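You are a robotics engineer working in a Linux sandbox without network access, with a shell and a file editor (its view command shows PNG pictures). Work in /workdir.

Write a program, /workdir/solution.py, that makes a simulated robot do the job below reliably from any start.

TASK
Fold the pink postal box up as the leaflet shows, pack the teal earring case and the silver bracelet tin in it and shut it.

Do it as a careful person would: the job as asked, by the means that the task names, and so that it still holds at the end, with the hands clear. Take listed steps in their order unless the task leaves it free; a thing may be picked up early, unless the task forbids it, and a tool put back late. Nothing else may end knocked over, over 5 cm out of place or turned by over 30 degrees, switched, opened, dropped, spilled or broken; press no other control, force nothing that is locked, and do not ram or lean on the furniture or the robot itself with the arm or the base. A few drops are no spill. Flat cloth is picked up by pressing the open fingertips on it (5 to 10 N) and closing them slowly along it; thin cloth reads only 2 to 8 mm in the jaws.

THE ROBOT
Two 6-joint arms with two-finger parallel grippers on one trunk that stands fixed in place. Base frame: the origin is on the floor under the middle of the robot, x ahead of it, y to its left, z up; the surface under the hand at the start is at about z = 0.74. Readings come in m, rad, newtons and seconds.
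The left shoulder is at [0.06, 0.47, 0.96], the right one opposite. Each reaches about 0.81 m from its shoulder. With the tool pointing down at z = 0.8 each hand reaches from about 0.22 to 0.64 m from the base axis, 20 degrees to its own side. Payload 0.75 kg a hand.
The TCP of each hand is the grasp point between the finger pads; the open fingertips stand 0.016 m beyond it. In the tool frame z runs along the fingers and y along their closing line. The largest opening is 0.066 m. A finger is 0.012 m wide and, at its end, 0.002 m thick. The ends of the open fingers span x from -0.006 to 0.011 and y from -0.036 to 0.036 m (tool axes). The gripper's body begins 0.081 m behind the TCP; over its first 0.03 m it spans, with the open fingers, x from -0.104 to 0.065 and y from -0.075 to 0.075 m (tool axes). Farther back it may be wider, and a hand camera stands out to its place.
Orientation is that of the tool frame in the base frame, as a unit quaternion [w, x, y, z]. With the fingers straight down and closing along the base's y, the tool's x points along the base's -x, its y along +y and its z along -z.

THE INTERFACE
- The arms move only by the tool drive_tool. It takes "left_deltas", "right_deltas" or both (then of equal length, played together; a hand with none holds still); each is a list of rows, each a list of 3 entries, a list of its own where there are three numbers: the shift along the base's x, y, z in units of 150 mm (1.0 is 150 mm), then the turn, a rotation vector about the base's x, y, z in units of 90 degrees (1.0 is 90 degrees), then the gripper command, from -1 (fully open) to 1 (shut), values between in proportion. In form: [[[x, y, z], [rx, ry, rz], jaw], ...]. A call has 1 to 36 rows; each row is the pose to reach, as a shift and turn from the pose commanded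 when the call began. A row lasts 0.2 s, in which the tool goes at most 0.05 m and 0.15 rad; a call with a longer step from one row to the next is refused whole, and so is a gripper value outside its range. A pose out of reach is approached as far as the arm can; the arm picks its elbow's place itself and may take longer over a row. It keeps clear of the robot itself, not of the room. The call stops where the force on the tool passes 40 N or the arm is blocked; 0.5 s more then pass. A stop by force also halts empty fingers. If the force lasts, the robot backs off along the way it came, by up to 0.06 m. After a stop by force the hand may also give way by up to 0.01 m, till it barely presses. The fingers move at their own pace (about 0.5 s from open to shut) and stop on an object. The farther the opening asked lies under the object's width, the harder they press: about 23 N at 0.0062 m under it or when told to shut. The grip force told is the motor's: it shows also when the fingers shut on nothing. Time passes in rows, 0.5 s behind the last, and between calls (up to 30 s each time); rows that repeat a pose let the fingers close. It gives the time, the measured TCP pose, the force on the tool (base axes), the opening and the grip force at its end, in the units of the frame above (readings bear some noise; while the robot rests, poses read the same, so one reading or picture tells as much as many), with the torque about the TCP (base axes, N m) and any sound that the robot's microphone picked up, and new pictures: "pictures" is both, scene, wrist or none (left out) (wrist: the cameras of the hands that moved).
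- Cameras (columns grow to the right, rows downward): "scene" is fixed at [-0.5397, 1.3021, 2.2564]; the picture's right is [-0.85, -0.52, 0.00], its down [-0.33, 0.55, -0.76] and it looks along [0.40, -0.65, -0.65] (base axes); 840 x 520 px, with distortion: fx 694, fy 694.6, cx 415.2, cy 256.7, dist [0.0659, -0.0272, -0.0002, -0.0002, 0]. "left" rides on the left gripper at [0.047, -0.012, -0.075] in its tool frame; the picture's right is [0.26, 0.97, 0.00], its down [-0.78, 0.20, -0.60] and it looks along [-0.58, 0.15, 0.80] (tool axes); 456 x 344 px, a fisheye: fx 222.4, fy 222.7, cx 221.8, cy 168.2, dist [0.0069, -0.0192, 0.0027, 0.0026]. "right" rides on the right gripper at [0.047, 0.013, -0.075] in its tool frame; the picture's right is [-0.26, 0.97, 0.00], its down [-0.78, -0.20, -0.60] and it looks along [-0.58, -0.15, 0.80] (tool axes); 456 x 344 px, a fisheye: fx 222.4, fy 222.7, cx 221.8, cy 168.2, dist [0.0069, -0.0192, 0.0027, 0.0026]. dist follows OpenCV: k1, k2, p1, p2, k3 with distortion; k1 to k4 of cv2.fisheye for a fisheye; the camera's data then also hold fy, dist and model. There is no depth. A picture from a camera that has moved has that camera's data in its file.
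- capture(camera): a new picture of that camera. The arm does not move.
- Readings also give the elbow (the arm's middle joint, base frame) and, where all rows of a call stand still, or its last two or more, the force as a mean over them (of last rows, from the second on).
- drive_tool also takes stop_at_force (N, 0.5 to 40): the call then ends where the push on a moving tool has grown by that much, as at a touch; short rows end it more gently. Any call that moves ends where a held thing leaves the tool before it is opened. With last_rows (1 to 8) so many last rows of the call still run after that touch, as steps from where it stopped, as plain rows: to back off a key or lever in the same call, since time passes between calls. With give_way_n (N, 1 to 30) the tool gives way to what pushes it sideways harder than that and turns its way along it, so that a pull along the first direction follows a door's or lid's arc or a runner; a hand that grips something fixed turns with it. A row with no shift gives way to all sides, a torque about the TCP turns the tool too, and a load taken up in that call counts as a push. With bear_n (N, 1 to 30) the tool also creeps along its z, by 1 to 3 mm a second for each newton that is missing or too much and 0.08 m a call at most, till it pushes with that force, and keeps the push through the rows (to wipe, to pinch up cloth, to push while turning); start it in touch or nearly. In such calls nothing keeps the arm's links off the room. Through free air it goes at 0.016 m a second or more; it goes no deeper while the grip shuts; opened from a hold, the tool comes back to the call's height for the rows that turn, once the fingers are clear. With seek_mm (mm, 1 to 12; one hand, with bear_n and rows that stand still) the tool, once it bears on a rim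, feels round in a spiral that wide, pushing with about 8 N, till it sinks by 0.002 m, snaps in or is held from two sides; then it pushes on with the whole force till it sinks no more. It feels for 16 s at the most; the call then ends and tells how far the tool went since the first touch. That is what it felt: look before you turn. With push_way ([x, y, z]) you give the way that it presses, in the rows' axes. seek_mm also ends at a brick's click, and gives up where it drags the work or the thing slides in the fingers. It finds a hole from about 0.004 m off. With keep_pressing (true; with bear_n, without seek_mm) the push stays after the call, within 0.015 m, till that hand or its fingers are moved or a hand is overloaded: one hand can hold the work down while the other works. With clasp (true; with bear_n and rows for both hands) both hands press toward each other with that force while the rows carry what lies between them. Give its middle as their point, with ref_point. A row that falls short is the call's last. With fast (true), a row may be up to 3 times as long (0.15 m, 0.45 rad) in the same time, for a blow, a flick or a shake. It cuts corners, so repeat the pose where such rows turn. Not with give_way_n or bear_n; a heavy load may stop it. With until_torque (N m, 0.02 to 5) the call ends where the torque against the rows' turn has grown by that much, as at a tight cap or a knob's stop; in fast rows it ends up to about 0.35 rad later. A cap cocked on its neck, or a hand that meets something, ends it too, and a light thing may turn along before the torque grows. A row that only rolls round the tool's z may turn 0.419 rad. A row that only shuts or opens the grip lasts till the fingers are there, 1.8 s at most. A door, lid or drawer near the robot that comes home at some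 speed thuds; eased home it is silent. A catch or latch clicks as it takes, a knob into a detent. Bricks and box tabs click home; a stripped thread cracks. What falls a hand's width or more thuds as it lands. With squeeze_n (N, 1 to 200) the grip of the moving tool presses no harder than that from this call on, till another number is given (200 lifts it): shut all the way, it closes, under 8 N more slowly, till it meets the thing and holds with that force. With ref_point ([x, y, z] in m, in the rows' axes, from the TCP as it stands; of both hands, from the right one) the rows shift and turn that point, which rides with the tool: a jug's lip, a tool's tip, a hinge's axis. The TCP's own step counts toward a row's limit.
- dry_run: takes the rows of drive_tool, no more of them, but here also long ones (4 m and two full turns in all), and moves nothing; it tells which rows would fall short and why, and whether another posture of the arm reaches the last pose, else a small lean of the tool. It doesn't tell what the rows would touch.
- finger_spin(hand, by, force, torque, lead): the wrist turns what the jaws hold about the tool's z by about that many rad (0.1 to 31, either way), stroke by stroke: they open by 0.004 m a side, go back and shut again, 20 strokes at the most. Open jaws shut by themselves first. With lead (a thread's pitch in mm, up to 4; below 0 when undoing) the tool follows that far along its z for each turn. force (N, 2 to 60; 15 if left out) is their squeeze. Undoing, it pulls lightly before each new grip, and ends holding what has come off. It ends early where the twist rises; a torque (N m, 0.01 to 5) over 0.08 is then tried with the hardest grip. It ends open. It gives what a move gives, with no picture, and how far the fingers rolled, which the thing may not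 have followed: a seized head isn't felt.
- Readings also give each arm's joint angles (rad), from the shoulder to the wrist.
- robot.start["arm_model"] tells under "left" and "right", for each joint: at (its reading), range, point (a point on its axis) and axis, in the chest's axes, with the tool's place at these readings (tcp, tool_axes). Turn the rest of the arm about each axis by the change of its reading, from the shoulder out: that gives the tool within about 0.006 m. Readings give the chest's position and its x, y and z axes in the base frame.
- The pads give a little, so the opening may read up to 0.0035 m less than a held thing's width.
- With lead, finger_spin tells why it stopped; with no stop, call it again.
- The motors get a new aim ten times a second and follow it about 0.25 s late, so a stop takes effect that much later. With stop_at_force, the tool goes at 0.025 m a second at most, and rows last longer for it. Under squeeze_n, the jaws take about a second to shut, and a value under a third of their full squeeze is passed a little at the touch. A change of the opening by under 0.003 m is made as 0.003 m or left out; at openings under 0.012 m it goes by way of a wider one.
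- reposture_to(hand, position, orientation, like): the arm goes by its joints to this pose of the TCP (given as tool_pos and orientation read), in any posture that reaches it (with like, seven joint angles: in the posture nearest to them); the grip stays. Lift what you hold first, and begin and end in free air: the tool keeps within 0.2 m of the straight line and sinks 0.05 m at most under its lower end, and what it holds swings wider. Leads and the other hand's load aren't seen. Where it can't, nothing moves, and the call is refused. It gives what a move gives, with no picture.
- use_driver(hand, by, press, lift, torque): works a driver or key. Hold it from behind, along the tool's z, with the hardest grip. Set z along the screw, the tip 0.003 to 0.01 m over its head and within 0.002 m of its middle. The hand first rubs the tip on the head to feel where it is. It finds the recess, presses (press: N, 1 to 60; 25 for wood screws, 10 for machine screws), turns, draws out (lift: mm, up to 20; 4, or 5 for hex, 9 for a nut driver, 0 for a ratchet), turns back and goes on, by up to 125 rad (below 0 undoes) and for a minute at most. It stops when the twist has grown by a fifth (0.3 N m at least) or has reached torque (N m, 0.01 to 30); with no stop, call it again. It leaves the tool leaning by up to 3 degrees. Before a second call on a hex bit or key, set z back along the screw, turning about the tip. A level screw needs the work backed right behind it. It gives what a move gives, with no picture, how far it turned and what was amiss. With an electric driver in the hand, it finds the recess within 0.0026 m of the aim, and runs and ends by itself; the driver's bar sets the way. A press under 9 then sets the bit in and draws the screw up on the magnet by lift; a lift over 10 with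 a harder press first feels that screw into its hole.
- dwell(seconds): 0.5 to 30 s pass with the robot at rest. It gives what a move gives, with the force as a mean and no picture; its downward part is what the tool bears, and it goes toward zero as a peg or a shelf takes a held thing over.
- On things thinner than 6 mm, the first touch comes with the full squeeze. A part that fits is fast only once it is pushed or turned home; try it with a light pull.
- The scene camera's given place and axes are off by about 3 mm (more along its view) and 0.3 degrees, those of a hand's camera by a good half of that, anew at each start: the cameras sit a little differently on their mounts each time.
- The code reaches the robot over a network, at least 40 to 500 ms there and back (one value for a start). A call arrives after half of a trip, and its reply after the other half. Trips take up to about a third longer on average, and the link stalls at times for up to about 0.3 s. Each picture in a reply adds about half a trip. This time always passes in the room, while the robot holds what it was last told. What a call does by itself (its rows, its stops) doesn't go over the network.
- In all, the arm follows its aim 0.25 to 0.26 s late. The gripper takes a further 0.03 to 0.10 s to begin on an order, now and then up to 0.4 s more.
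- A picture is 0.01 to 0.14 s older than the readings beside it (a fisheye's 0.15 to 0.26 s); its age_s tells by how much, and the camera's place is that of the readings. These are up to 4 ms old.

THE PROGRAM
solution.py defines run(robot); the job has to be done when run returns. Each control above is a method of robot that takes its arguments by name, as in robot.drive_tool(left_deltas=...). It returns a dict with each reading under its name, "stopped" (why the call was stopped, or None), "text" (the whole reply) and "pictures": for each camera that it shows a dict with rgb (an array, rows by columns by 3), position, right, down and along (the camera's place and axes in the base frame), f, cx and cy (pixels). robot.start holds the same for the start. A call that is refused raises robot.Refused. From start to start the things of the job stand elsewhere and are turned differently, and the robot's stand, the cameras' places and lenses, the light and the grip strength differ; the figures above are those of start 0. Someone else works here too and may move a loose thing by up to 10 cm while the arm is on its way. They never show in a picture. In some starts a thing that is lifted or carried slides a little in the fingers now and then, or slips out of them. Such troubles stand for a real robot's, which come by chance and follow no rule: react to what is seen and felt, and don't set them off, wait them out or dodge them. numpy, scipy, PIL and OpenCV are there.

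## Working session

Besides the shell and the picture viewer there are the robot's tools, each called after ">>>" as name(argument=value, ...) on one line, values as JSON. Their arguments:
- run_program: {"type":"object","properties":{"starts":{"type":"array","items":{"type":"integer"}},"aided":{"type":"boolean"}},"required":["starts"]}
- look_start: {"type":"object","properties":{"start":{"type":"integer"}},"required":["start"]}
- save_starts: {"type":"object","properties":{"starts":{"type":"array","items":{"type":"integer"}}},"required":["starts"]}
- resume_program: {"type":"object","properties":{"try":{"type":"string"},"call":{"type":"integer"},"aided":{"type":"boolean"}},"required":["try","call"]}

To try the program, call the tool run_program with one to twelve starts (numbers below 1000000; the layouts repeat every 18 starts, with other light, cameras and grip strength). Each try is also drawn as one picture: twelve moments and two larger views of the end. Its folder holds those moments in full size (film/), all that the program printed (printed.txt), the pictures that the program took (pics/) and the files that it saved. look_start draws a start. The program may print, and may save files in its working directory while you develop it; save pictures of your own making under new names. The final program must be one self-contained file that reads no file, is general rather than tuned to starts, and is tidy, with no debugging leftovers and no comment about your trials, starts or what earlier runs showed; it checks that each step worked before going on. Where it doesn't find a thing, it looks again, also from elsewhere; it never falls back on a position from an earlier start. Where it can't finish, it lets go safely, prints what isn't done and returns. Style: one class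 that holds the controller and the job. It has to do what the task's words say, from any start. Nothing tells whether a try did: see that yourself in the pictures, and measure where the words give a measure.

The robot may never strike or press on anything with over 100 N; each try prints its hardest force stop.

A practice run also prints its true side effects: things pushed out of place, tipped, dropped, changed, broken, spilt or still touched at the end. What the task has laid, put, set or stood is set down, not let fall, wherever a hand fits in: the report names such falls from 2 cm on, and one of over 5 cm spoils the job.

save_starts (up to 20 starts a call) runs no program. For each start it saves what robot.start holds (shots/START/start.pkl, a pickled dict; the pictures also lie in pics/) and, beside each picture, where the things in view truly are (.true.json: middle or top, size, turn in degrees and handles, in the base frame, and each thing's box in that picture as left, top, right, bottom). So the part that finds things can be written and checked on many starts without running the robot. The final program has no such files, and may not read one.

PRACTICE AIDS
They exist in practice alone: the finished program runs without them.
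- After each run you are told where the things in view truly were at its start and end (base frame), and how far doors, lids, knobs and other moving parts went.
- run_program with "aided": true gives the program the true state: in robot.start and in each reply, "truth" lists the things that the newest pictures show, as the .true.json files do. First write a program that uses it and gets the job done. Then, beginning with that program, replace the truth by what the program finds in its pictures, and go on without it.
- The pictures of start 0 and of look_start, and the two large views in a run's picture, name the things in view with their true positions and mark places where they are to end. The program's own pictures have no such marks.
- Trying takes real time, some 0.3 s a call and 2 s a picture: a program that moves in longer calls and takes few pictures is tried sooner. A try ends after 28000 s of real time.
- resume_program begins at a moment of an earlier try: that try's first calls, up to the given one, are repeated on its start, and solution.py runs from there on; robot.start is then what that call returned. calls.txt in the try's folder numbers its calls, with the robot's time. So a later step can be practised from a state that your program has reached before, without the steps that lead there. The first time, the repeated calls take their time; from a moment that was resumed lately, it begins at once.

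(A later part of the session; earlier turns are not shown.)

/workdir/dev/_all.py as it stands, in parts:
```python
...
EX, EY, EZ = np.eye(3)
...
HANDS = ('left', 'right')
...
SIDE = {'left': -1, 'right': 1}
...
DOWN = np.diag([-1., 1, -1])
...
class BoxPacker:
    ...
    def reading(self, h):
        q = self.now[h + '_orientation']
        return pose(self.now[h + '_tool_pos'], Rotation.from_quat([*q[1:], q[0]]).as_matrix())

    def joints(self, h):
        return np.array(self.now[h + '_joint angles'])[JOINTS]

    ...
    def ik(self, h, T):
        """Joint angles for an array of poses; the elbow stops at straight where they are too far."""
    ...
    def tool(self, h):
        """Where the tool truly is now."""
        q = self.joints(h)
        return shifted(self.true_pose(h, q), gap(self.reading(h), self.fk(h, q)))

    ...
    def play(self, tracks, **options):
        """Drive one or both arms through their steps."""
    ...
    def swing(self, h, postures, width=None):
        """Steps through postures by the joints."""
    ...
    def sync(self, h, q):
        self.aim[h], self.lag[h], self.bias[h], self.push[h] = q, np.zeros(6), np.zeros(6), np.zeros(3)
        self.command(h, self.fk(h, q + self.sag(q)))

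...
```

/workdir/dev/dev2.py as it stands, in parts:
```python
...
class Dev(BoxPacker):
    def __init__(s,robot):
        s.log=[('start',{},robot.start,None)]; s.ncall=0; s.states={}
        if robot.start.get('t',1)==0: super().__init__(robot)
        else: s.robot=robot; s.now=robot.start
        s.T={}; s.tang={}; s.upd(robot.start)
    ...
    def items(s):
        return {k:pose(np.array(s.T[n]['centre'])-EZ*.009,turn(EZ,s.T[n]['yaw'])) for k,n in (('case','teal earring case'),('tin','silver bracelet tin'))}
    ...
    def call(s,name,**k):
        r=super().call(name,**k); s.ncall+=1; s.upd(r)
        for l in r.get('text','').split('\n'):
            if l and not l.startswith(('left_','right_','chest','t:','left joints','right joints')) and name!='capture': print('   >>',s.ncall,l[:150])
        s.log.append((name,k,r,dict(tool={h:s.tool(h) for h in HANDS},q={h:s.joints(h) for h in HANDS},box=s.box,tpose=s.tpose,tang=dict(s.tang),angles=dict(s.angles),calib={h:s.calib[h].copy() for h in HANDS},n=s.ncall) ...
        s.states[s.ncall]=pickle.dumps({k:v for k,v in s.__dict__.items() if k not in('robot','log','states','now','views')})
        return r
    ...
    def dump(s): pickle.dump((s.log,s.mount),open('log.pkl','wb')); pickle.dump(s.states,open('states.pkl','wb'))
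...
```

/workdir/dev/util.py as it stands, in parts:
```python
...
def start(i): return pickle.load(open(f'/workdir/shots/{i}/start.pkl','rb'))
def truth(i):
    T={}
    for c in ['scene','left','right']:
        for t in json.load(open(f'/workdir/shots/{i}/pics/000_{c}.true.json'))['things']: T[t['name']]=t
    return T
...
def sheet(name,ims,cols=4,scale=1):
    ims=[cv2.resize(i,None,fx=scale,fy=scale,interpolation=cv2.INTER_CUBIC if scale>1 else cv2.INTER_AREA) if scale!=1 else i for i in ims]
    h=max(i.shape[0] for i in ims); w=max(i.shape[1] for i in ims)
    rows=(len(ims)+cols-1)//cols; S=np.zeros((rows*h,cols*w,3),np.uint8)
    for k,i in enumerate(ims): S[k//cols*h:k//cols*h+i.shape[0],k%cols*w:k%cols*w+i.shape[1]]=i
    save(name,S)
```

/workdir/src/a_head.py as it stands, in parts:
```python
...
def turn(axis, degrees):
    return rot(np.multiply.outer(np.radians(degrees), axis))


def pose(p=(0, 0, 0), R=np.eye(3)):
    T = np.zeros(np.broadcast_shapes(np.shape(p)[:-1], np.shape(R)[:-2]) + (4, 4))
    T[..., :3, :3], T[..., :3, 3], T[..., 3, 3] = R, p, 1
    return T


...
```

```bash
cd /workdir; cat dev/dev2.py dev/p1.py dev/util.py
```

```text
import sys, pickle, os, glob, time
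SRC=''.join(open(f).read() for f in sorted(glob.glob('/workdir/src/[a-y]_*.py')))
open('/workdir/dev/_all.py','w').write(SRC)
exec(compile(SRC,'/workdir/dev/_all.py','exec'))
sys.path.insert(0,'/workdir/dev')
np.set_printoptions(suppress=True,precision=3,linewidth=200)
TN={'back wall':'back','front wall':'front','left side':'side-','right side':'side+','wall top':'top','inner wall':'inner','left back ear':'back ear-','right back ear':'back ear+','left front ear':'front ear-','right front ear':'front ear+','lid':'lid','lid flap':'flap','left lid wing':'wing-','right lid wing':'wing+'}
AB={'back ear-':'eB-','back ear+':'eB+','front ear-':'eF-','front ear+':'eF+','side-':'s-','side+':'s+','wing-':'w-','wing+':'w+'}
class Dev(BoxPacker):
    def __init__(s,robot):
        s.log=[('start',{},robot.start,None)]; s.ncall=0; s.states={}
        if robot.start.get('t',1)==0: super().__init__(robot)
        else: s.robot=robot; s.now=robot.start
        s.T={}; s.tang={}; s.upd(robot.start)
    def upd(s,r):
        if r.get('truth'):
            s.seen={}
            for t in r['truth']:
                n=t['name'].replace('pink postal box','').strip(); s.T[n]=t
                if n in TN: s.tang[TN[n]]=t['now']; s.seen[TN[n]]=t
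            if len(s.seen)>=3: s.tpose=s.fitbox()
    @property
    def items(s):
        return {k:pose(np.array(s.T[n]['centre'])-EZ*.009,turn(EZ,s.T[n]['yaw'])) for k,n in (('case','teal earring case'),('tin','silver bracelet tin'))}
    def fitbox(s):
        F=panel_frames(s.tang); A=np.array([F[n][:3,3] for n in s.seen]); B=np.array([t['pivot'] for t in s.seen.values()])
        a,b=A.mean(0),B.mean(0); A=A-a; B=B-b
        yaw=np.arctan2((A[:,0]*B[:,1]-A[:,1]*B[:,0]).sum(),(A[:,:2]*B[:,:2]).sum())
        p=b-rot(EZ*yaw)@a
        return flat_pose(p[0],p[1],yaw)
    def call(s,name,**k):
        r=super().call(name,**k); s.ncall+=1; s.upd(r)
        for l in r.get('text','').split('\n'):
            if l and not l.startswith(('left_','right_','chest','t:','left joints','right joints')) and name!='capture': print('   >>',s.ncall,l[:150])
        s.log.append((name,k,r,dict(tool={h:s.tool(h) for h in HANDS},q={h:s.joints(h) for h in HANDS},box=s.box,tpose=s.tpose,tang=dict(s.tang),angles=dict(s.angles),calib={h:s.calib[h].copy() for h in HANDS},n=s.ncall)))
        s.states[s.ncall]=pickle.dumps({k:v for k,v in s.__dict__.items() if k not in('robot','log','states','now','views')})
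        return r
    def back(s,run,call):
        f=glob.glob(f'/workdir/runs/{run:03d}_*')[0]
        s.__dict__.update(pickle.loads(pickle.load(open(f+'/states.pkl','rb'))[call])); s.views=[]
    def snap(s,name):
        st={k:v for k,v in s.__dict__.items() if k not in('robot','log','states')}
        pickle.dump(st,open(f'snap_{name}.pkl','wb')); print('SNAP',name,'call',s.ncall,os.getcwd()[-12:])
    def restore(s,run,name):
        s.__dict__.update(pickle.load(open(f'/workdir/runs/{run}/snap_{name}.pkl','rb')))
    def dump(s): pickle.dump((s.log,s.mount),open('log.pkl','wb')); pickle.dump(s.states,open('states.pkl','wb'))
    def note(s,name,h,par,hold):
        print('PLAN',name,h,par,'cost %.1f'%s.planned[0],'' if hold is None else f'hold {(apply(hold[1],EZ*TIP)[:2]*1000).round()} z{hold[1][:3,2].round(1)}')
    quiet=False; load=None
    def show(s,label,h=None,y=0,cam=None):
        if s.quiet: return
        for c in (cam or h or 'scene').split(): s.call('capture',camera=c)
        d=inv(s.box)@s.tpose; b=s.T.get('',{})
        txt=f"{label:6s}#{s.ncall} box {d[0,3]*1000:.0f},{d[1,3]*1000:.0f},{np.degrees(heading(d)):.1f}"+(f" t{b['tilt']}" if b.get('tilt') else '')+' '+' '.join(f'{AB.get(k,k)}={v:.0f}' for k,v in s.tang.items() if abs(v-s.shown.get(k,0))>.8)
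        s.shown.update({k:v for k,v in s.tang.items() if abs(v-s.shown.get(k,0))>.8})
        if h:
            T=inv(s.tpose)@s.tool(h); x=(4.5-5.5*np.tanh(8*T[2,0]))*MM
            txt+=f" | {h[0]} {(apply(T,[x,y,TIP])*1000).round(1)} F{(s.box[:3,:3].T@s.now[h+'_contact_force']).round(0)} w{s.now[h+'_grip_width']*1000:.0f}"
        snd=[l for l in s.now['text'].split('\n') if 'sound' in l or 'heard' in l or 'click' in l]
        print(txt,*snd)
    shown={}
    def hear(s): pass
    def look(s,h):
        s.call('capture',camera=h); s.box=s.tpose; s.angles.update(s.tang)
    def look_poses(s,h):
        c=s.box[:3,3]; d=c-s.shoulder[h]; az=np.arctan2(d[1],d[0]); out=[]
        for yaw,tilt,roll,dist in ((-.9,.3,.35,.15),(0,.1,0,.14),(.9,.3,-.35,.15),(.3,.7,-.3,.13),(0,.4,0,.2),(-.3,.7,.3,.13)):
            for back in np.arange(0,.3,.02):
                R=rot(EZ*az)@rot(-EY*tilt)@rot(EX*roll)@DOWN@rot(EZ*yaw)
                T=pose(c-unit(R@[-.35,0,1])*dist-rot(EZ*az)@EX*back,R)
                T[2,3]=max(T[2,3],.85)
                q=s.ik(h,T)
                if q[2]>.7: out.append(q); break
        return out
    def add_view(s,h,pic):
        import fit0
        q=s.joints(h); T0=s.tool(h)@s.mount[h]@nudge(s.calib[h][14:])
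        T,n,e,(m,nn,ok,_,rr,seg)=fit0.fit(pic,s.box,T0)
        S,N,_=fit0.samples(); P=apply(s.box,np.c_[S,np.full(len(S),.003)])[ok]
        J=np.column_stack([((project(pic,T@nudge(x*1e-5),P)-project(pic,T,P))*nn[ok]).sum(1)/1e-5 for x in np.eye(6)])
        cov=np.linalg.inv(J.T@J/1.5**2+np.eye(6))+np.diag([.0007]*3+[.002]*3)**2
        s.views.append((h,q,inv(s.box)@T,np.linalg.inv(np.linalg.cholesky(cov))))
    def calibrate(s):
        pri=np.r_[.02,.02,.02,.04,.04,.04,.02,.02,[.002]*3,[.005]*3,[.0012]*3,[.003]*3]
        for h in HANDS:
            V=[v for v in s.views if v[0]==h]
            def errs(c):
                out=[]
                for _,q,C,W in V: out.append(W@gap(inv(s.box@C)@s.true_pose(h,q,c)@s.mount[h]@nudge(c[14:]),np.eye(4)))
                return np.concatenate(out)
            r=least_squares(lambda c:np.r_[errs(c),c/pri],s.calib[h],x_scale=pri,loss='soft_l1',f_scale=2); s.calib[h]=r.x
            print(h,'offs',np.degrees(r.x[:6]).round(2),'rms',np.sqrt(np.mean(errs(r.x)**2)).round(2))
    def setup(s):
        b=s.T['']; s.box=flat_pose(b['centre'][0],b['centre'][1],np.radians(b['yaw'])); s.tpose=s.box
        for h in HANDS: s.sync(h,PARK)
        s.look('left')
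        for h in HANDS:
            for q in s.look_poses(h):
                r=s.play({h:s.swing(h,[q])},pictures='wrist'); s.add_view(h,r['pictures'][h])
            s.play({h:s.swing(h,[PARK])})
        s.calibrate()
def main(robot,f):
    s=Dev(robot)
    try: f(s)
    except Stuck as e:
        import traceback; print('STUCK',s.ncall,e,[(x.name,x.lineno) for x in traceback.extract_tb(e.__traceback__)[2:]])
    finally: s.dump()
from dev2 import *
import util
def mkview(s,e,h):
    r,d=e[2],e[3]; pic=r['pictures'][h]; T=d['tool'][h]@s.mount[h]@nudge(d['calib'][h][14:]); v=View(pic,T)
    w=d['w']; g=OTHER[h]
    P,rr=s.balls(g,d['tool'][g],w[g])
    v.hide_robot([apply(d['tool'][h],(FINGER+EY*w[h]/2)*[1,k,1]) for k in(1,-1)],P,rr); return v
def drawfit(v,box,ang,T,sc=2):
    im=v.pic['rgb'].copy(); im[v.cover>0]=im[v.cover>0]//2+np.uint8([0,0,60]); im=cv2.resize(im,None,fx=sc,fy=sc,interpolation=cv2.INTER_CUBIC)
    i,P,uv,n,ends=v.edges(box_frames(box,ang),T)
    if len(i):
      off,st=v.steps(uv,n,ends,2)
      for u,e,k in zip(uv,ends,st.max(1)): cv2.circle(im,tuple(np.int32((u*sc+(sc-1)/2)*8)),10,((0,255,0) if e else (0,200,255)) if k>.35 else (255,0,0),-1,cv2.LINE_AA,3)
    return im
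def logs(run):
    log,mount=util.load(glob.glob(f'/workdir/runs/{run:03d}_*')[0]); w={h:.066 for h in HANDS}
    for e in log[1:]:
        for h in HANDS:
            if h+'_grip_width' in e[2]: w[h]=e[2][h+'_grip_width']
        e[3]['w']=dict(w)
    return log
def doubts(nv,free=(),pos=.008,yaw=3,a=12,b=2): return np.r_[pos,pos,np.radians(yaw),np.radians([a if n in free else b for n in NAMES[1:]]),np.tile([.0015]*3+[.007]*3,nv)]
if __name__=='__main__':
    s=Dev.__new__(Dev); s.back(43,548); ims=[]
    for run,n in ((35,42),(35,89),(42,339),(48,575),(51,656),(35,17)):
        log=logs(run); e=[e for e in log[1:] if e[3]['n']>=n and e[2].get('pictures')][0]; h=[k for k in e[2]['pictures'] if k!='scene'][0]
        v=mkview(s,e,h); d=e[3]; ang={k:d['tang'].get(k,0) for k in NAMES[1:]}
        t=time.time(); f=fit_box([v],d['tpose'],ang,doubts(1)); 
        print(run,n,round(time.time()-t,2),(gap(v.T@inv(f.cameras[0])@f.box,d['tpose'])*[1e3,1e3,1e3,57,57,57]).round(1),round(f.score),round(f.share,2),f.count,{k:round(f.angles[k]-ang[k],1) for k in ang if abs(f.angles[k]-ang[k])>1})
        ims.append(drawfit(v,f.box,f.angles,f.cameras[0]))
    util.sheet('viz',ims,cols=3,scale=.7)
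import cv2, numpy as np, json, pickle
from scipy.spatial.transform import Rotation as Rot
np.set_printoptions(suppress=True,precision=4,linewidth=200)
def start(i): return pickle.load(open(f'/workdir/shots/{i}/start.pkl','rb'))
def truth(i):
    T={}
    for c in ['scene','left','right']:
        for t in json.load(open(f'/workdir/shots/{i}/pics/000_{c}.true.json'))['things']: T[t['name']]=t
    return T
def camT(p):
    T=np.eye(4); R=np.column_stack([p['right'],p['down'],p['along']]); u,_,v=np.linalg.svd(R); T[:3,:3]=u@v; T[:3,3]=p['position']; return T
def proj(p,P,T=None):
    T=camT(p) if T is None else T
    Q=(np.asarray(P)-T[:3,3])@T[:3,:3]
    k=np.asarray(p['dist'])
    if p['model']=='fisheye':
        r=np.hypot(Q[...,0],Q[...,1])+1e-12; th=np.arctan2(r,Q[...,2]); t2=th*th
        s=th*(1+t2*(k[0]+t2*(k[1]+t2*(k[2]+t2*k[3]))))/r
        x,y=Q[...,0]*s,Q[...,1]*s
    else:
        a,b=Q[...,0]/Q[...,2],Q[...,1]/Q[...,2]; r2=a*a+b*b
        s=1+r2*(k[0]+r2*(k[1]+r2*k[4]))
        x=a*s+2*k[2]*a*b+k[3]*(r2+2*a*a); y=b*s+k[2]*(r2+2*b*b)+2*k[3]*a*b
    return np.stack([p['f']*x+p['cx'],p['fy']*y+p['cy']],-1)
def boxT(T):
    b=T['pink postal box']
    # yaw from far pivots
    a=np.radians(b['yaw']); M=np.eye(4); M[:3,:3]=Rot.from_rotvec([0,0,a]).as_matrix(); M[:3,3]=[b['centre'][0],b['centre'][1],0.74]
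    return M
def rectify(p,M,x0=-.17,x1=.17,y0=-.21,y1=.31,res=.0005,z=.003,T=None):
    X,Y=np.meshgrid(np.arange(x0,x1,res),np.arange(y1,y0,-res))
    P=np.stack([X,Y,np.full_like(X,z)],-1)@M[:3,:3].T+M[:3,3]
    uv=proj(p,P,T).astype(np.float32)
    return cv2.remap(p['rgb'],uv[...,0],uv[...,1],cv2.INTER_CUBIC)
def save(n,rgb): cv2.imwrite(f'/workdir/pics/{n}.png',rgb[...,::-1])
import glob
def lastrun(): return sorted(glob.glob('/workdir/runs/*'))[-1]
def load(run=None): return pickle.load(open((run or lastrun())+'/log.pkl','rb'))
def sheet(name,ims,cols=4,scale=1):
    ims=[cv2.resize(i,None,fx=scale,fy=scale,interpolation=cv2.INTER_CUBIC if scale>1 else cv2.INTER_AREA) if scale!=1 else i for i in ims]
    h=max(i.shape[0] for i in ims); w=max(i.shape[1] for i in ims)
    rows=(len(ims)+cols-1)//cols; S=np.zeros((rows*h,cols*w,3),np.uint8)
    for k,i in enumerate(ims): S[k//cols*h:k//cols*h+i.shape[0],k%cols*w:k%cols*w+i.shape[1]]=i
    save(name,S)
```

View /workdir/start0/pics/000_scene.png

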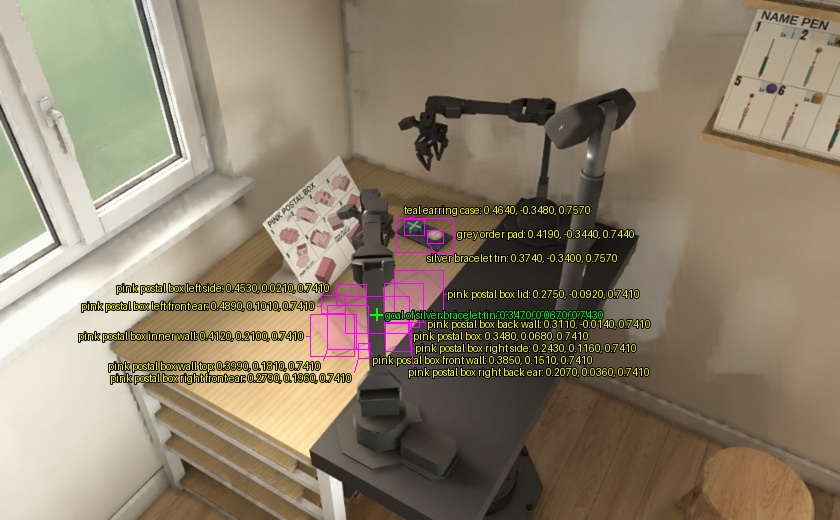

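```bash
cd /workdir; cat dev/ov.py; cat dev/viz.py dev/t3.py; python3 -c "
import sys; sys.path.insert(0,'dev')
from util import *
for i in range(18):
    T=truth(i)
    print(i,*[f\"{k[:8]} {np.round(v['centre'][:2],2).tolist()} {v.get('yaw',0):.0f}\" for k,v in T.items() if not k.startswith('pink postal box ') and 'centre' in v])
print(list(T))
print(T['pink postal box'])
"
```

```text
from util import *
ims=[]
for i in range(18):
    s=start(i); p=s['pictures']['scene']; T=truth(i)
    X,Y=np.meshgrid(np.arange(1.0,0.0,-.004),np.arange(.7,-.7,-.004),indexing='ij')
    P=np.stack([X,Y,np.full_like(X,.74)],-1); uv=proj(p,P).astype(np.float32)
    im=cv2.remap(p['rgb'],uv[...,0],uv[...,1],cv2.INTER_LINEAR)
    def px(x,y): return int((.7-y)/.004),int((1-x)/.004)
    for y in(.47,-.47): cv2.circle(im,px(.06,y),4,(255,0,0),-1)
    for n,c in(('pink postal box',(255,0,255)),('grey order pad',(0,0,255)),('leaflet',(0,160,0))):
        if n in T:
            t=T[n]; x,y=t['centre'][:2]; a=np.radians(t['yaw']); cv2.circle(im,px(x,y),3,c,-1); cv2.line(im,px(x,y),px(x-.1*np.sin(a),y+.1*np.cos(a)),c,1)
    cv2.putText(im,str(i),(4,16),0,.6,(255,255,0),2); ims.append(im)
    print(i,[(n[:4],np.round(T[n]['centre'][:2],2).tolist(),round(T[n]['yaw'])) for n in('pink postal box','grey order pad','leaflet') if n in T],[n for n in T if not n.startswith(('pink','grey o','leaf','teal','silver'))])
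sheet('ov',ims,cols=5)
# usage: viz.py run views call call ...   views: letters of x (Y-Z), y (X-Z), z (top), p (oblique)
from dev2 import *
import util
def finger(s,w):
    sec=[(16,-1,10,2),(0,-3,12,5),(-20,-14,21,13),(-57,-28,31,25),(-75,-28,31,25)]
    return [np.array([(x,s*(w/2+y),z) for z,a,b,t in sec[i:i+2] for x in(a,b) for y in(0,t)])*MM for i in range(len(sec)-1)]
def draw(e,view,size=(420,300),sc=1.15,c=(0,30,55)):
    _,_,r,d=e; im=np.full((size[1],size[0],3),255,np.uint8); B=inv(d['tpose'])
    V={'x':np.array([[0,1,0],[0,0,1],[1,0,0.]]),'y':np.array([[1,0,0],[0,0,1],[0,-1,0.]]),'z':np.array([[0,1,0],[-1,0,0],[0,0,1.]])}
    V['p']=turn(EX,35)@V['x']@turn(EZ,30)
    V=V[view]; c=np.array(c)*MM
    def uv(P): Q=(P-c)@V.T; return np.c_[size[0]/2+Q[:,0]*1000*sc,size[1]/2-Q[:,1]*1000*sc],Q[:,2].mean()
    polys=[]
    for n,F in panel_frames(d['tang']).items():
        O=OUTLINES[n]; P=np.vstack([apply(F,np.c_[O,np.full(len(O),z)]) for z in(-CARD/2,CARD/2)])
        polys.append((*uv(P),(255,150,170) if 'ear' not in n and 'wing' not in n else (250,200,90)))
    for h,col in(('left',(60,90,220)),('right',(40,170,60))):
        T=B@d['tool'][h]; w=r.get(h+'_grip_width',0.066)*1000 if h+'_grip_width' in r else d.get('w',{}).get(h,.066)*1000
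        for s in(1,-1):
            for P in finger(s,w): polys.append((*uv(apply(T,P)),col))
        polys.append((*uv(apply(T,np.array(list(product((-38,30),(-75,75),(-81,-111))))*MM)),col))
    for u,z,col in sorted(polys,key=lambda p:p[1]):
        H=cv2.convexHull(np.int32(u*16)); o=im.copy(); cv2.fillConvexPoly(o,H,col,cv2.LINE_AA,4); im=cv2.addWeighted(o,.45,im,.55,0)
        cv2.polylines(im,[H],True,tuple(int(x*.5) for x in col),1,cv2.LINE_AA,4)
    cv2.putText(im,f"{d['n']} {view}",(4,14),0,.5,(0,0,0),1,cv2.LINE_AA)
    return im
if __name__=='__main__':
    log,_=util.load(glob.glob(f'/workdir/runs/{int(sys.argv[1]):03d}_*')[0]); views=sys.argv[2]
    w={}
    for e in log[1:]:
        for h in HANDS:
            if h+'_grip_width' in e[2]: w[h]=e[2][h+'_grip_width']
        e[3]['w']=dict(w)
    E={e[3]['n']:e for e in log[1:]}; calls=[int(a) for a in sys.argv[3:] if ',' not in a]
    kw={}
    for a in sys.argv[3:]:
        if ',' in a: v=[float(x) for x in a.split(',')]; kw=dict(c=v[:3],sc=v[3])
    util.sheet('viz',[draw(E[n],v,**kw) for n in calls for v in views],cols=3 if len(views)!=2 else 4 if len(calls)>3 else 2)
from dev2 import *
class Off(Dev):
    def __init__(s,run,call): s.back(run,call)
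    def hold(s,*a): raise SystemExit
    def choose(s,paths,costs,widths,states,touching,*a,**k):
        for h in HANDS:
            T=s.box@paths; q=s.ik(h,T); pc=s.posture_cost(q); c=costs+s.judge(h,T,widths,states,touching); i=np.argmin(c)
            P,r=s.balls(h,T[i:i+1],widths); far=np.r_[BALLS[:,2]<TIP-touching,[True]*3]
            print(h,'best',c[i].round(1),a[2].grid[i] if len(a)>2 else '','posture',pc[i].round(1),'card',[round(1000*s.card_clearance(P[:,k,far],r[far],st)[0]) for k,st in enumerate(states)],'room',(s.room_clearance(P,r)[0]*1000).round(),'\n',q[i].round(2))
        return super().choose(paths,costs,widths,states,touching,*a,**k)
if __name__=='__main__':
    s=Off(43,548)
    try: s.raise_back()
    except Stuck: print(s.planned[0])
0 pink pos [0.35, 0.07] 156 teal ear [0.46, -0.35] 91 silver b [0.37, -0.34] 85 grey ord [0.42, -0.34] 85
1 pink pos [0.43, 0.06] -162 teal ear [0.4, -0.39] 26 silver b [0.37, -0.3] 20 grey ord [0.39, -0.34] 20
2 pink pos [0.43, 0.09] -164 teal ear [0.32, -0.43] -34 silver b [0.38, -0.36] -40 grey ord [0.35, -0.39] -40
3 pink pos [0.39, 0.05] 160 teal ear [0.39, -0.35] 170 silver b [0.37, -0.44] 164 grey ord [0.38, -0.4] 164
4 pink pos [0.32, 0.15] -161 teal ear [0.66, -0.18] 65 silver b [0.58, -0.13] 59
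5 pink pos [0.41, 0.03] 175 teal ear [0.46, -0.37] 115 silver b [0.37, -0.4] 109 grey ord [0.41, -0.38] 109
6 pink pos [0.3, 0.16] -137 teal ear [0.57, -0.16] -50 silver b [0.64, -0.11] -56
7 pink pos [0.38, 0.04] 152 teal ear [0.44, -0.36] 113 silver b [0.36, -0.38] 107
8 pink pos [0.45, 0.04] -170 teal ear [0.36, -0.3] -132 silver b [0.43, -0.37] -138 grey ord [0.4, -0.34] -138
9 pink pos [0.41, 0.03] 143 teal ear [0.51, -0.36] 69 silver b [0.43, -0.32] 63 grey ord [0.47, -0.34] 63
10 pink pos [0.37, 0.21] -169 teal ear [0.65, -0.13] 81 silver b [0.56, -0.11] 75 leaflet [0.63, 0.37] -62
11 pink pos [0.36, 0.2] -153 teal ear [0.62, -0.09] -139 silver b [0.67, -0.17] -145
12 pink pos [0.32, 0.15] -112 teal ear [0.6, -0.18] -98 silver b [0.68, -0.21] -104
13 pink pos [0.32, 0.14] -131 teal ear [0.66, -0.15] 71 silver b [0.58, -0.11] 65 leaflet [0.64, 0.29] -57
14 pink pos [0.34, 0.1] -156 teal ear [0.67, -0.16] 180 silver b [0.66, -0.26] 174
15 pink pos [0.32, 0.17] -121 teal ear [0.66, -0.16] 74 silver b [0.58, -0.12] 68
16 pink pos [0.35, 0.16] -136 teal ear [0.57, -0.12] -69 silver b [0.66, -0.1] -75
17 pink pos [0.3, 0.27] -158 teal ear [0.58, -0.13] -24 silver b [0.62, -0.06] -30 leaflet [0.53, 0.45] -32
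['pink postal box', 'teal earring case', 'pink postal box inside', 'silver bracelet tin', 'leaflet', 'pink postal box left side', 'pink postal box left front ear', 'pink postal box left back ear', 'pink postal box front wall', 'pink postal box back wall', 'pink postal box wall top', 'pink postal box inner wall', 'pink postal box left lid wing', 'pink postal box right side', 'pink postal box lid', 'pink postal box right front ear']
{'name': 'pink postal box', 'centre': [0.305, 0.269, 0.741], 'size': [0.173, 0.123, 0.003], 'yaw': -158.0, 'tilt': 0, 'foot_top_z': [0.74, 0.743]}
```

View /workdir/pics/ov.png

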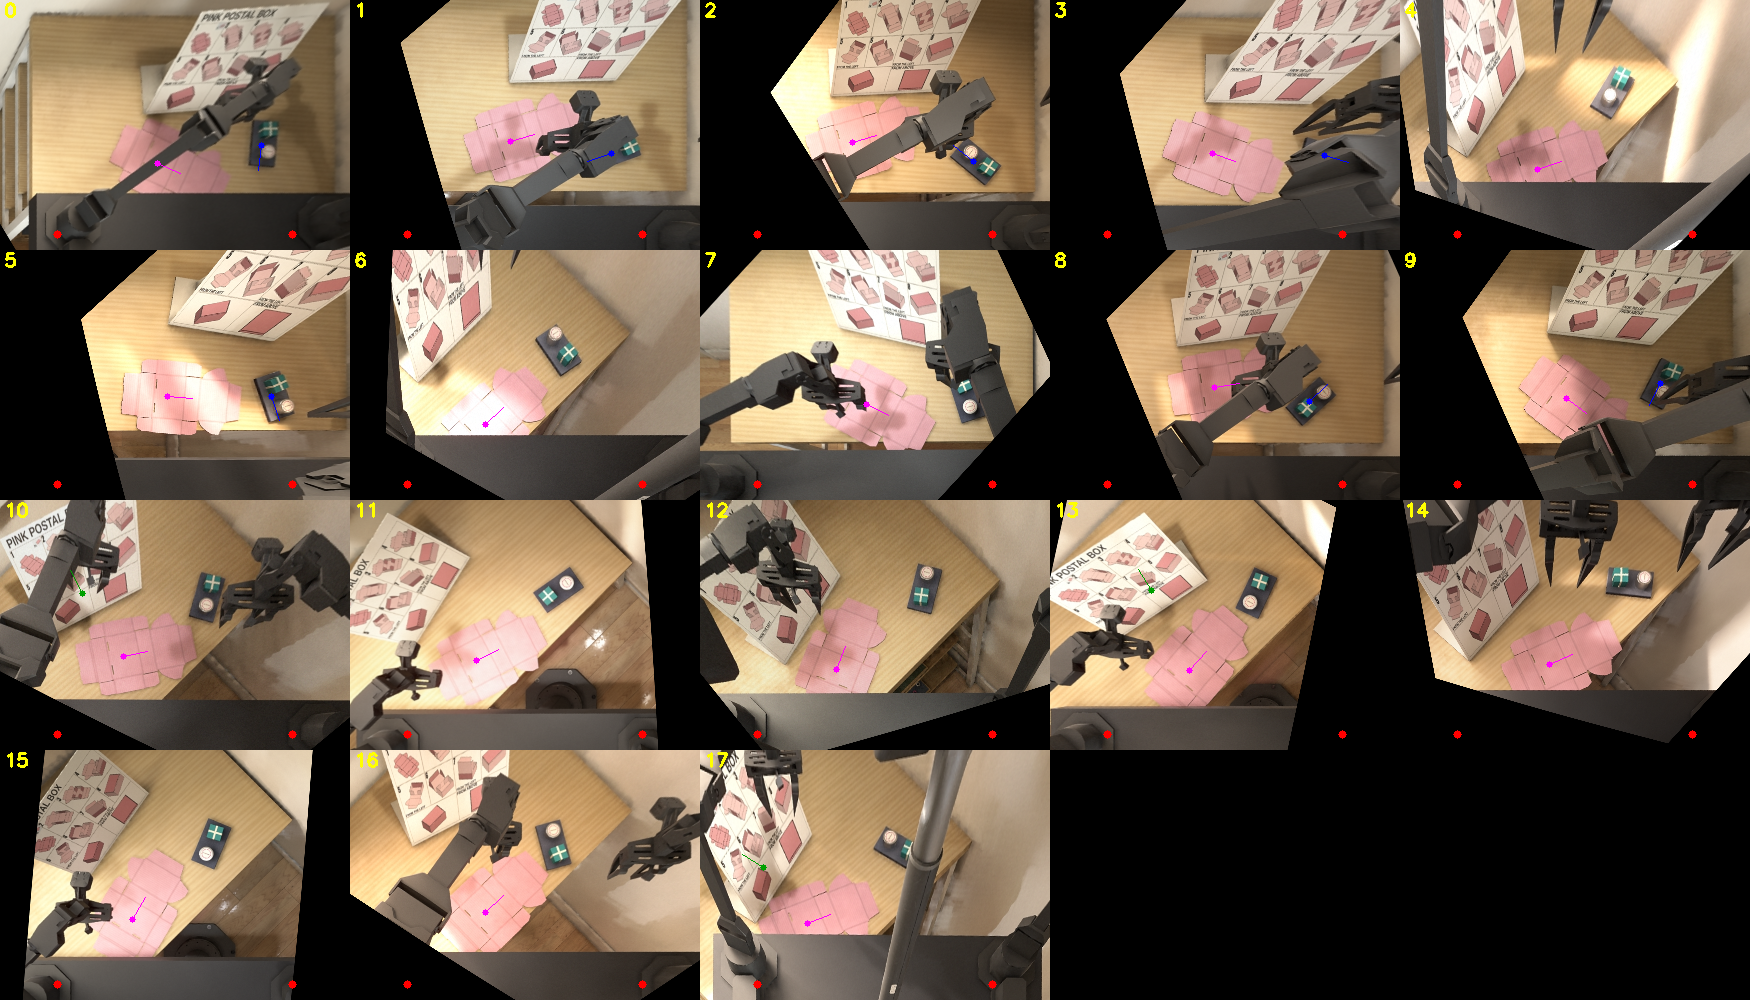

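```bash
cd /workdir; python3 -c "
import sys; sys.path.insert(0,'dev')
from util import *
ims=[start(i)['pictures'][h]['rgb'] for i in (3,10,13) for h in ('left','right')]
for i in (3,10,13): print(start(i)['left_tool_pos'],start(i)['right_tool_pos'])
sheet('viz',ims,cols=3)
"
```

```text
[0.3518, 0.023, 0.9883] [0.379, -0.3091, 0.9901]
[0.4457, 0.3412, 1.0131] [0.3461, -0.0646, 1.0199]
[0.38, 0.1719, 0.993] [0.2678, -0.6359, 1.0689]
```

View /workdir/pics/viz.png

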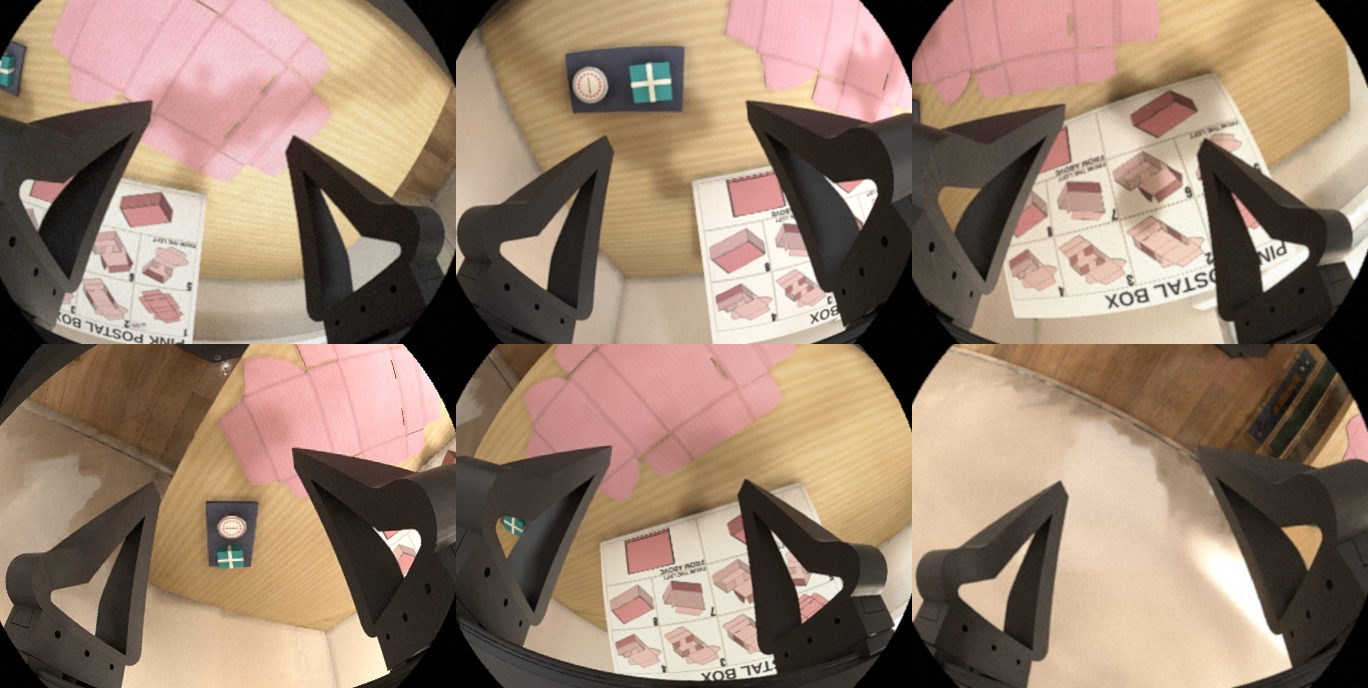

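```bash
cd /workdir; cp -r src bak/2; cat > solution.py <<'E'
import sys; sys.path.insert(0,'/workdir/dev')
from dev2 import *
def gaze(s,h,x,y,z,head,tilt):
    k=-SIDE[h]
    return s.ik(h,pose((x,k*y,z),turn(EZ,k*head)@turn(-EY,tilt)@DOWN))
def run(robot):
    s=Dev.__new__(Dev); BoxPacker.__init__(s,robot); s.call=lambda n,**k: BoxPacker.call(s,n,**k)
    out=[]
    for h in HANDS:
        T=s.reading(h); T[2,3]=max(T[2,3],1.08); s.sync(h,s.ik(h,T))
    for p in ((.3,.42,1.1,-25,20),(.28,.19,1.1,0,0),(.3,.22,1.1,20,28),(.3,.42,1.08,0,0)):
        r=s.play({h:s.swing(h,[gaze(s,h,*p)]) for h in HANDS},pictures='wrist')
        out.append(dict(r=r,q={h:s.joints(h) for h in HANDS},tool={h:s.tool(h) for h in HANDS}))
    pickle.dump((out,s.mount,robot.start),open('survey.pkl','wb'))
E
```

```text
(no output)
```

>>> run_program(starts=[0,1,2,3,4,5,6,7,8,9,10,11], aided=true)

```text
start 0: the program ran to its end; ended at 15 s after 6 calls; force stops 0; side effects: none; picture: runs/053_start0/film.png
truly, at the start (base frame, m): pink postal box middle [0.348, 0.068, 0.741], turned 156.0 degrees; teal earring case middle [0.464, -0.348, 0.757], turned 91.0 degrees; pink postal box inside top [0.347, 0.067, 0.743], turned 156.0 degrees; silver bracelet tin middle [0.374, -0.34, 0.757], turned 85.0 degrees; pink postal box back wall middle [0.311, -0.014, 0.741], turned to -0.0 degrees (shut 90.0, open 0.0); pink postal box front wall middle [0.385, 0.151, 0.741], turned to -0.0 degrees (shut 90.0, open 0.0); pink postal box left side middle [0.453, 0.021, 0.741], turned to -0.0 degrees (shut 90.0, open 0.0); pink postal box right side middle [0.243, 0.116, 0.741], turned to -0.0 degrees (shut 90.0, open 0.0); pink postal box wall top middle [0.399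, 0.181, 0.741], turned to -0.0 degrees (shut 90.0, open 0.0); pink postal box left back ear middle [0.417, -0.059, 0.741], turned to 0.0 degrees (shut 90.0, open 0.0); pink postal box right back ear middle [0.207, 0.036, 0.741], turned to 0.0 degrees (shut 90.0, open 0.0); pink postal box left front ear middle [0.489, 0.101, 0.741], turned to -0.0 degrees (shut 90.0, open 0.0); pink postal box right front ear middle [0.279, 0.196, 0.741], turned to -0.0 degrees (shut 90.0, open 0.0); pink postal box inner wall middle [0.412, 0.21, 0.741], turned to -0.0 degrees (shut 90.0, open 0.0); pink postal box lid middle [0.275, -0.092, 0.741], turned to -0.0 degrees (shut 90.0, open 0.0); grey order pad middle [0.419, -0.344, 0.744], turned 85.0 degrees
truly, at the end (base frame, m): pink postal box middle [0.348, 0.068, 0.741], turned 156.0 degrees; teal earring case middle [0.464, -0.348, 0.757], turned 91.0 degrees; pink postal box inside top [0.347, 0.067, 0.743], turned 156.0 degrees; silver bracelet tin middle [0.374, -0.34, 0.757], turned 85.0 degrees; grey order pad middle [0.419, -0.344, 0.744], turned 85.0 degrees; pink postal box right front ear middle [0.279, 0.196, 0.741], turned to -0.0 degrees (shut 90.0, open 0.0); pink postal box inner wall middle [0.412, 0.21, 0.741], turned to -0.0 degrees (shut 90.0, open 0.0); pink postal box wall top middle [0.399, 0.181, 0.741], turned to -0.0 degrees (shut 90.0, open 0.0); pink postal box lid flap middle [0.242, -0.166, 0.741], turned to -0.0 degrees (shut 90.0, open 0.0); pink postal box front wall middle [0.385, 0.151, 0.741], turned to -0.0 degrees (shut 90.0, open 0.0); pink postal box left lid wing middle [0.368, -0.137, 0.741], turned to 0.0 degrees (shut 90.0, open 0.0)
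truly, parts that move: pink postal box back wall turns from 90 (shut) to 0 (open) degrees: -0 at the start, -0 to -0 on the way, -0 at the end; pink postal box front wall turns from 90 (shut) to 0 (open) degrees: -0 at the start, -0 to -0 on the way, -0 at the end; pink postal box left side turns from 90 (shut) to 0 (open) degrees: -0 at the start, -0 to -0 on the way, -0 at the end; pink postal box right side turns from 90 (shut) to 0 (open) degrees: -0 at the start, -0 to -0 on the way, -0 at the end; pink postal box wall top turns from 90 (shut) to 0 (open) degrees: -0 at the start, -0 to -0 on the way, -0 at the end; pink postal box left back ear turns from 90 (shut) to 0 (open) degrees: 0 at the start, 0 to 0 on the way, 0 at the end; pink postal box right back ear turns from 90 (shut) to 0 (open) degrees: 0 at the start, 0 to 0 on the way, 0 at the end; pink postal box left front ear turns from 90 (shut) to 0 (open) degrees: -0 at the start, -0 to -0 on the way, -0 at the end

start 1: the program ran to its end; ended at 15 s after 6 calls; force stops 0; side effects: none; picture: runs/053_start1/film.png
truly, at the start (base frame, m): pink postal box middle [0.433, 0.057, 0.741], turned -162.0 degrees; teal earring case middle [0.404, -0.387, 0.757], turned 26.0 degrees; pink postal box inside top [0.433, 0.056, 0.743], turned -162.0 degrees; silver bracelet tin middle [0.373, -0.303, 0.757], turned 20.0 degrees; pink postal box right side middle [0.323, 0.022, 0.741], turned to -0.0 degrees (shut 90.0, open 0.0); pink postal box right front ear middle [0.296, 0.105, 0.741], turned to -0.0 degrees (shut 90.0, open 0.0); pink postal box front wall middle [0.405, 0.144, 0.741], turned to -0.0 degrees (shut 90.0, open 0.0); pink postal box right back ear middle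 [0.349, -0.061, 0.741], turned to 0.0 degrees (shut 90.0, open 0.0); pink postal box wall top middle [0.395, 0.175, 0.741], turned to -0.0 degrees (shut 90.0, open 0.0); pink postal box back wall middle [0.46, -0.029, 0.741], turned to -0.0 degrees (shut 90.0, open 0.0); grey order pad middle [0.388, -0.345, 0.744], turned 20.0 degrees; pink postal box inner wall middle [0.386, 0.205, 0.741], turned to -0.0 degrees (shut 90.0, open 0.0); pink postal box left side middle [0.543, 0.092, 0.741], turned to -0.0 degrees (shut 90.0, open 0.0); pink postal box right lid wing middle [0.389, -0.145, 0.741], turned to 0.0 degrees (shut 90.0, open 0.0); pink postal box left front ear middle [0.516, 0.176, 0.741], turned to -0.0 degrees (shut 90.0, open 0.0); pink postal box lid middle [0.486, -0.111, 0.741], turned to -0.0 degrees (shut 90.0, open 0.0)
truly, at the end (base frame, m): pink postal box middle [0.433, 0.057, 0.741], turned -162.0 degrees; teal earring case middle [0.404, -0.387, 0.757], turned 26.0 degrees; pink postal box inside top [0.433, 0.056, 0.743], turned -162.0 degrees; silver bracelet tin middle [0.373, -0.303, 0.757], turned 20.0 degrees; grey order pad middle [0.388, -0.345, 0.744], turned 20.0 degrees; pink postal box inner wall middle [0.386, 0.205, 0.741], turned to -0.0 degrees (shut 90.0, open 0.0); pink postal box wall top middle [0.395, 0.175, 0.741], turned to -0.0 degrees (shut 90.0, open 0.0); pink postal box right lid wing middle [0.389, -0.145, 0.741], turned to 0.0 degrees (shut 90.0, open 0.0)
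truly, parts that move: pink postal box right side turns from 90 (shut) to 0 (open) degrees: -0 at the start, -0 to -0 on the way, -0 at the end; pink postal box right front ear turns from 90 (shut) to 0 (open) degrees: -0 at the start, -0 to -0 on the way, -0 at the end; pink postal box front wall turns from 90 (shut) to 0 (open) degrees: -0 at the start, -0 to -0 on the way, -0 at the end; pink postal box right back ear turns from 90 (shut) to 0 (open) degrees: 0 at the start, 0 to 0 on the way, 0 at the end; pink postal box wall top turns from 90 (shut) to 0 (open) degrees: -0 at the start, -0 to -0 on the way, -0 at the end; pink postal box back wall turns from 90 (shut) to 0 (open) degrees: -0 at the start, -0 to -0 on the way, -0 at the end; pink postal box inner wall turns from 90 (shut) to 0 (open) degrees: -0 at the start, -0 to -0 on the way, -0 at the end; pink postal box left side turns from 90 (shut) to 0 (open) degrees: -0 at the start, -0 to -0 on the way, -0 at the end

start 2: the program ran to its end; ended at 14 s after 6 calls; force stops 0; side effects: none; picture: runs/053_start2/film.png
truly, at the start (base frame, m): pink postal box middle [0.432, 0.089, 0.741], turned -164.0 degrees; teal earring case middle [0.324, -0.427, 0.757], turned -34.0 degrees; pink postal box inside top [0.432, 0.087, 0.743], turned -164.0 degrees; silver bracelet tin middle [0.381, -0.358, 0.757], turned -40.0 degrees; pink postal box right side middle [0.321, 0.057, 0.741], turned to -0.0 degrees (shut 90.0, open 0.0); pink postal box right back ear middle [0.345, -0.027, 0.741], turned to 0.0 degrees (shut 90.0, open 0.0); grey order pad middle [0.353, -0.392, 0.744], turned -40.0 degrees; pink postal box right front ear middle [0.297, 0.141, 0.741], turned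 to -0.0 degrees (shut 90.0, open 0.0); pink postal box right lid wing middle [0.382, -0.112, 0.741], turned to 0.0 degrees (shut 90.0, open 0.0); pink postal box back wall middle [0.457, 0.001, 0.741], turned to -0.0 degrees (shut 90.0, open 0.0); pink postal box front wall middle [0.407, 0.176, 0.741], turned to -0.0 degrees (shut 90.0, open 0.0); pink postal box lid middle [0.48, -0.081, 0.741], turned to -0.0 degrees (shut 90.0, open 0.0); pink postal box wall top middle [0.398, 0.207, 0.741], turned to -0.0 degrees (shut 90.0, open 0.0); pink postal box lid flap middle [0.503, -0.158, 0.741], turned to -0.0 degrees (shut 90.0, open 0.0); pink postal box inner wall middle [0.389, 0.238, 0.741], turned to -0.0 degrees (shut 90.0, open 0.0); pink postal box left side middle [0.543, 0.121, 0.741], turned to -0.0 degrees (shut 90.0, open 0.0)
truly, at the end (base frame, m): pink postal box middle [0.432, 0.089, 0.741], turned -164.0 degrees; teal earring case middle [0.324, -0.427, 0.757], turned -34.0 degrees; pink postal box inside top [0.432, 0.087, 0.743], turned -164.0 degrees; silver bracelet tin middle [0.381, -0.358, 0.757], turned -40.0 degrees; grey order pad middle [0.353, -0.392, 0.744], turned -40.0 degrees; pink postal box inner wall middle [0.389, 0.238, 0.741], turned to -0.0 degrees (shut 90.0, open 0.0); pink postal box wall top middle [0.398, 0.207, 0.741], turned to -0.0 degrees (shut 90.0, open 0.0); pink postal box front wall middle [0.407, 0.176, 0.741], turned to -0.0 degrees (shut 90.0, open 0.0); pink postal box right front ear middle [0.297, 0.141, 0.741], turned to -0.0 degrees (shut 90.0, open 0.0)
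truly, parts that move: pink postal box right side turns from 90 (shut) to 0 (open) degrees: -0 at the start, -0 to -0 on the way, -0 at the end; pink postal box right back ear turns from 90 (shut) to 0 (open) degrees: 0 at the start, 0 to 0 on the way, 0 at the end; pink postal box right front ear turns from 90 (shut) to 0 (open) degrees: -0 at the start, -0 to -0 on the way, -0 at the end; pink postal box right lid wing turns from 90 (shut) to 0 (open) degrees: 0 at the start, 0 to 0 on the way, 0 at the end; pink postal box back wall turns from 90 (shut) to 0 (open) degrees: -0 at the start, -0 to -0 on the way, -0 at the end; pink postal box front wall turns from 90 (shut) to 0 (open) degrees: -0 at the start, -0 to -0 on the way, -0 at the end; pink postal box lid turns from 90 (shut) to 0 (open) degrees: -0 at the start, -0 to -0 on the way, -0 at the end; pink postal box wall top turns from 90 (shut) to 0 (open) degrees: -0 at the start, -0 to -0 on the way, -0 at the end

start 3: the program ran to its end; ended at 16 s after 6 calls; force stops 0; side effects: none; picture: runs/053_start3/film.png
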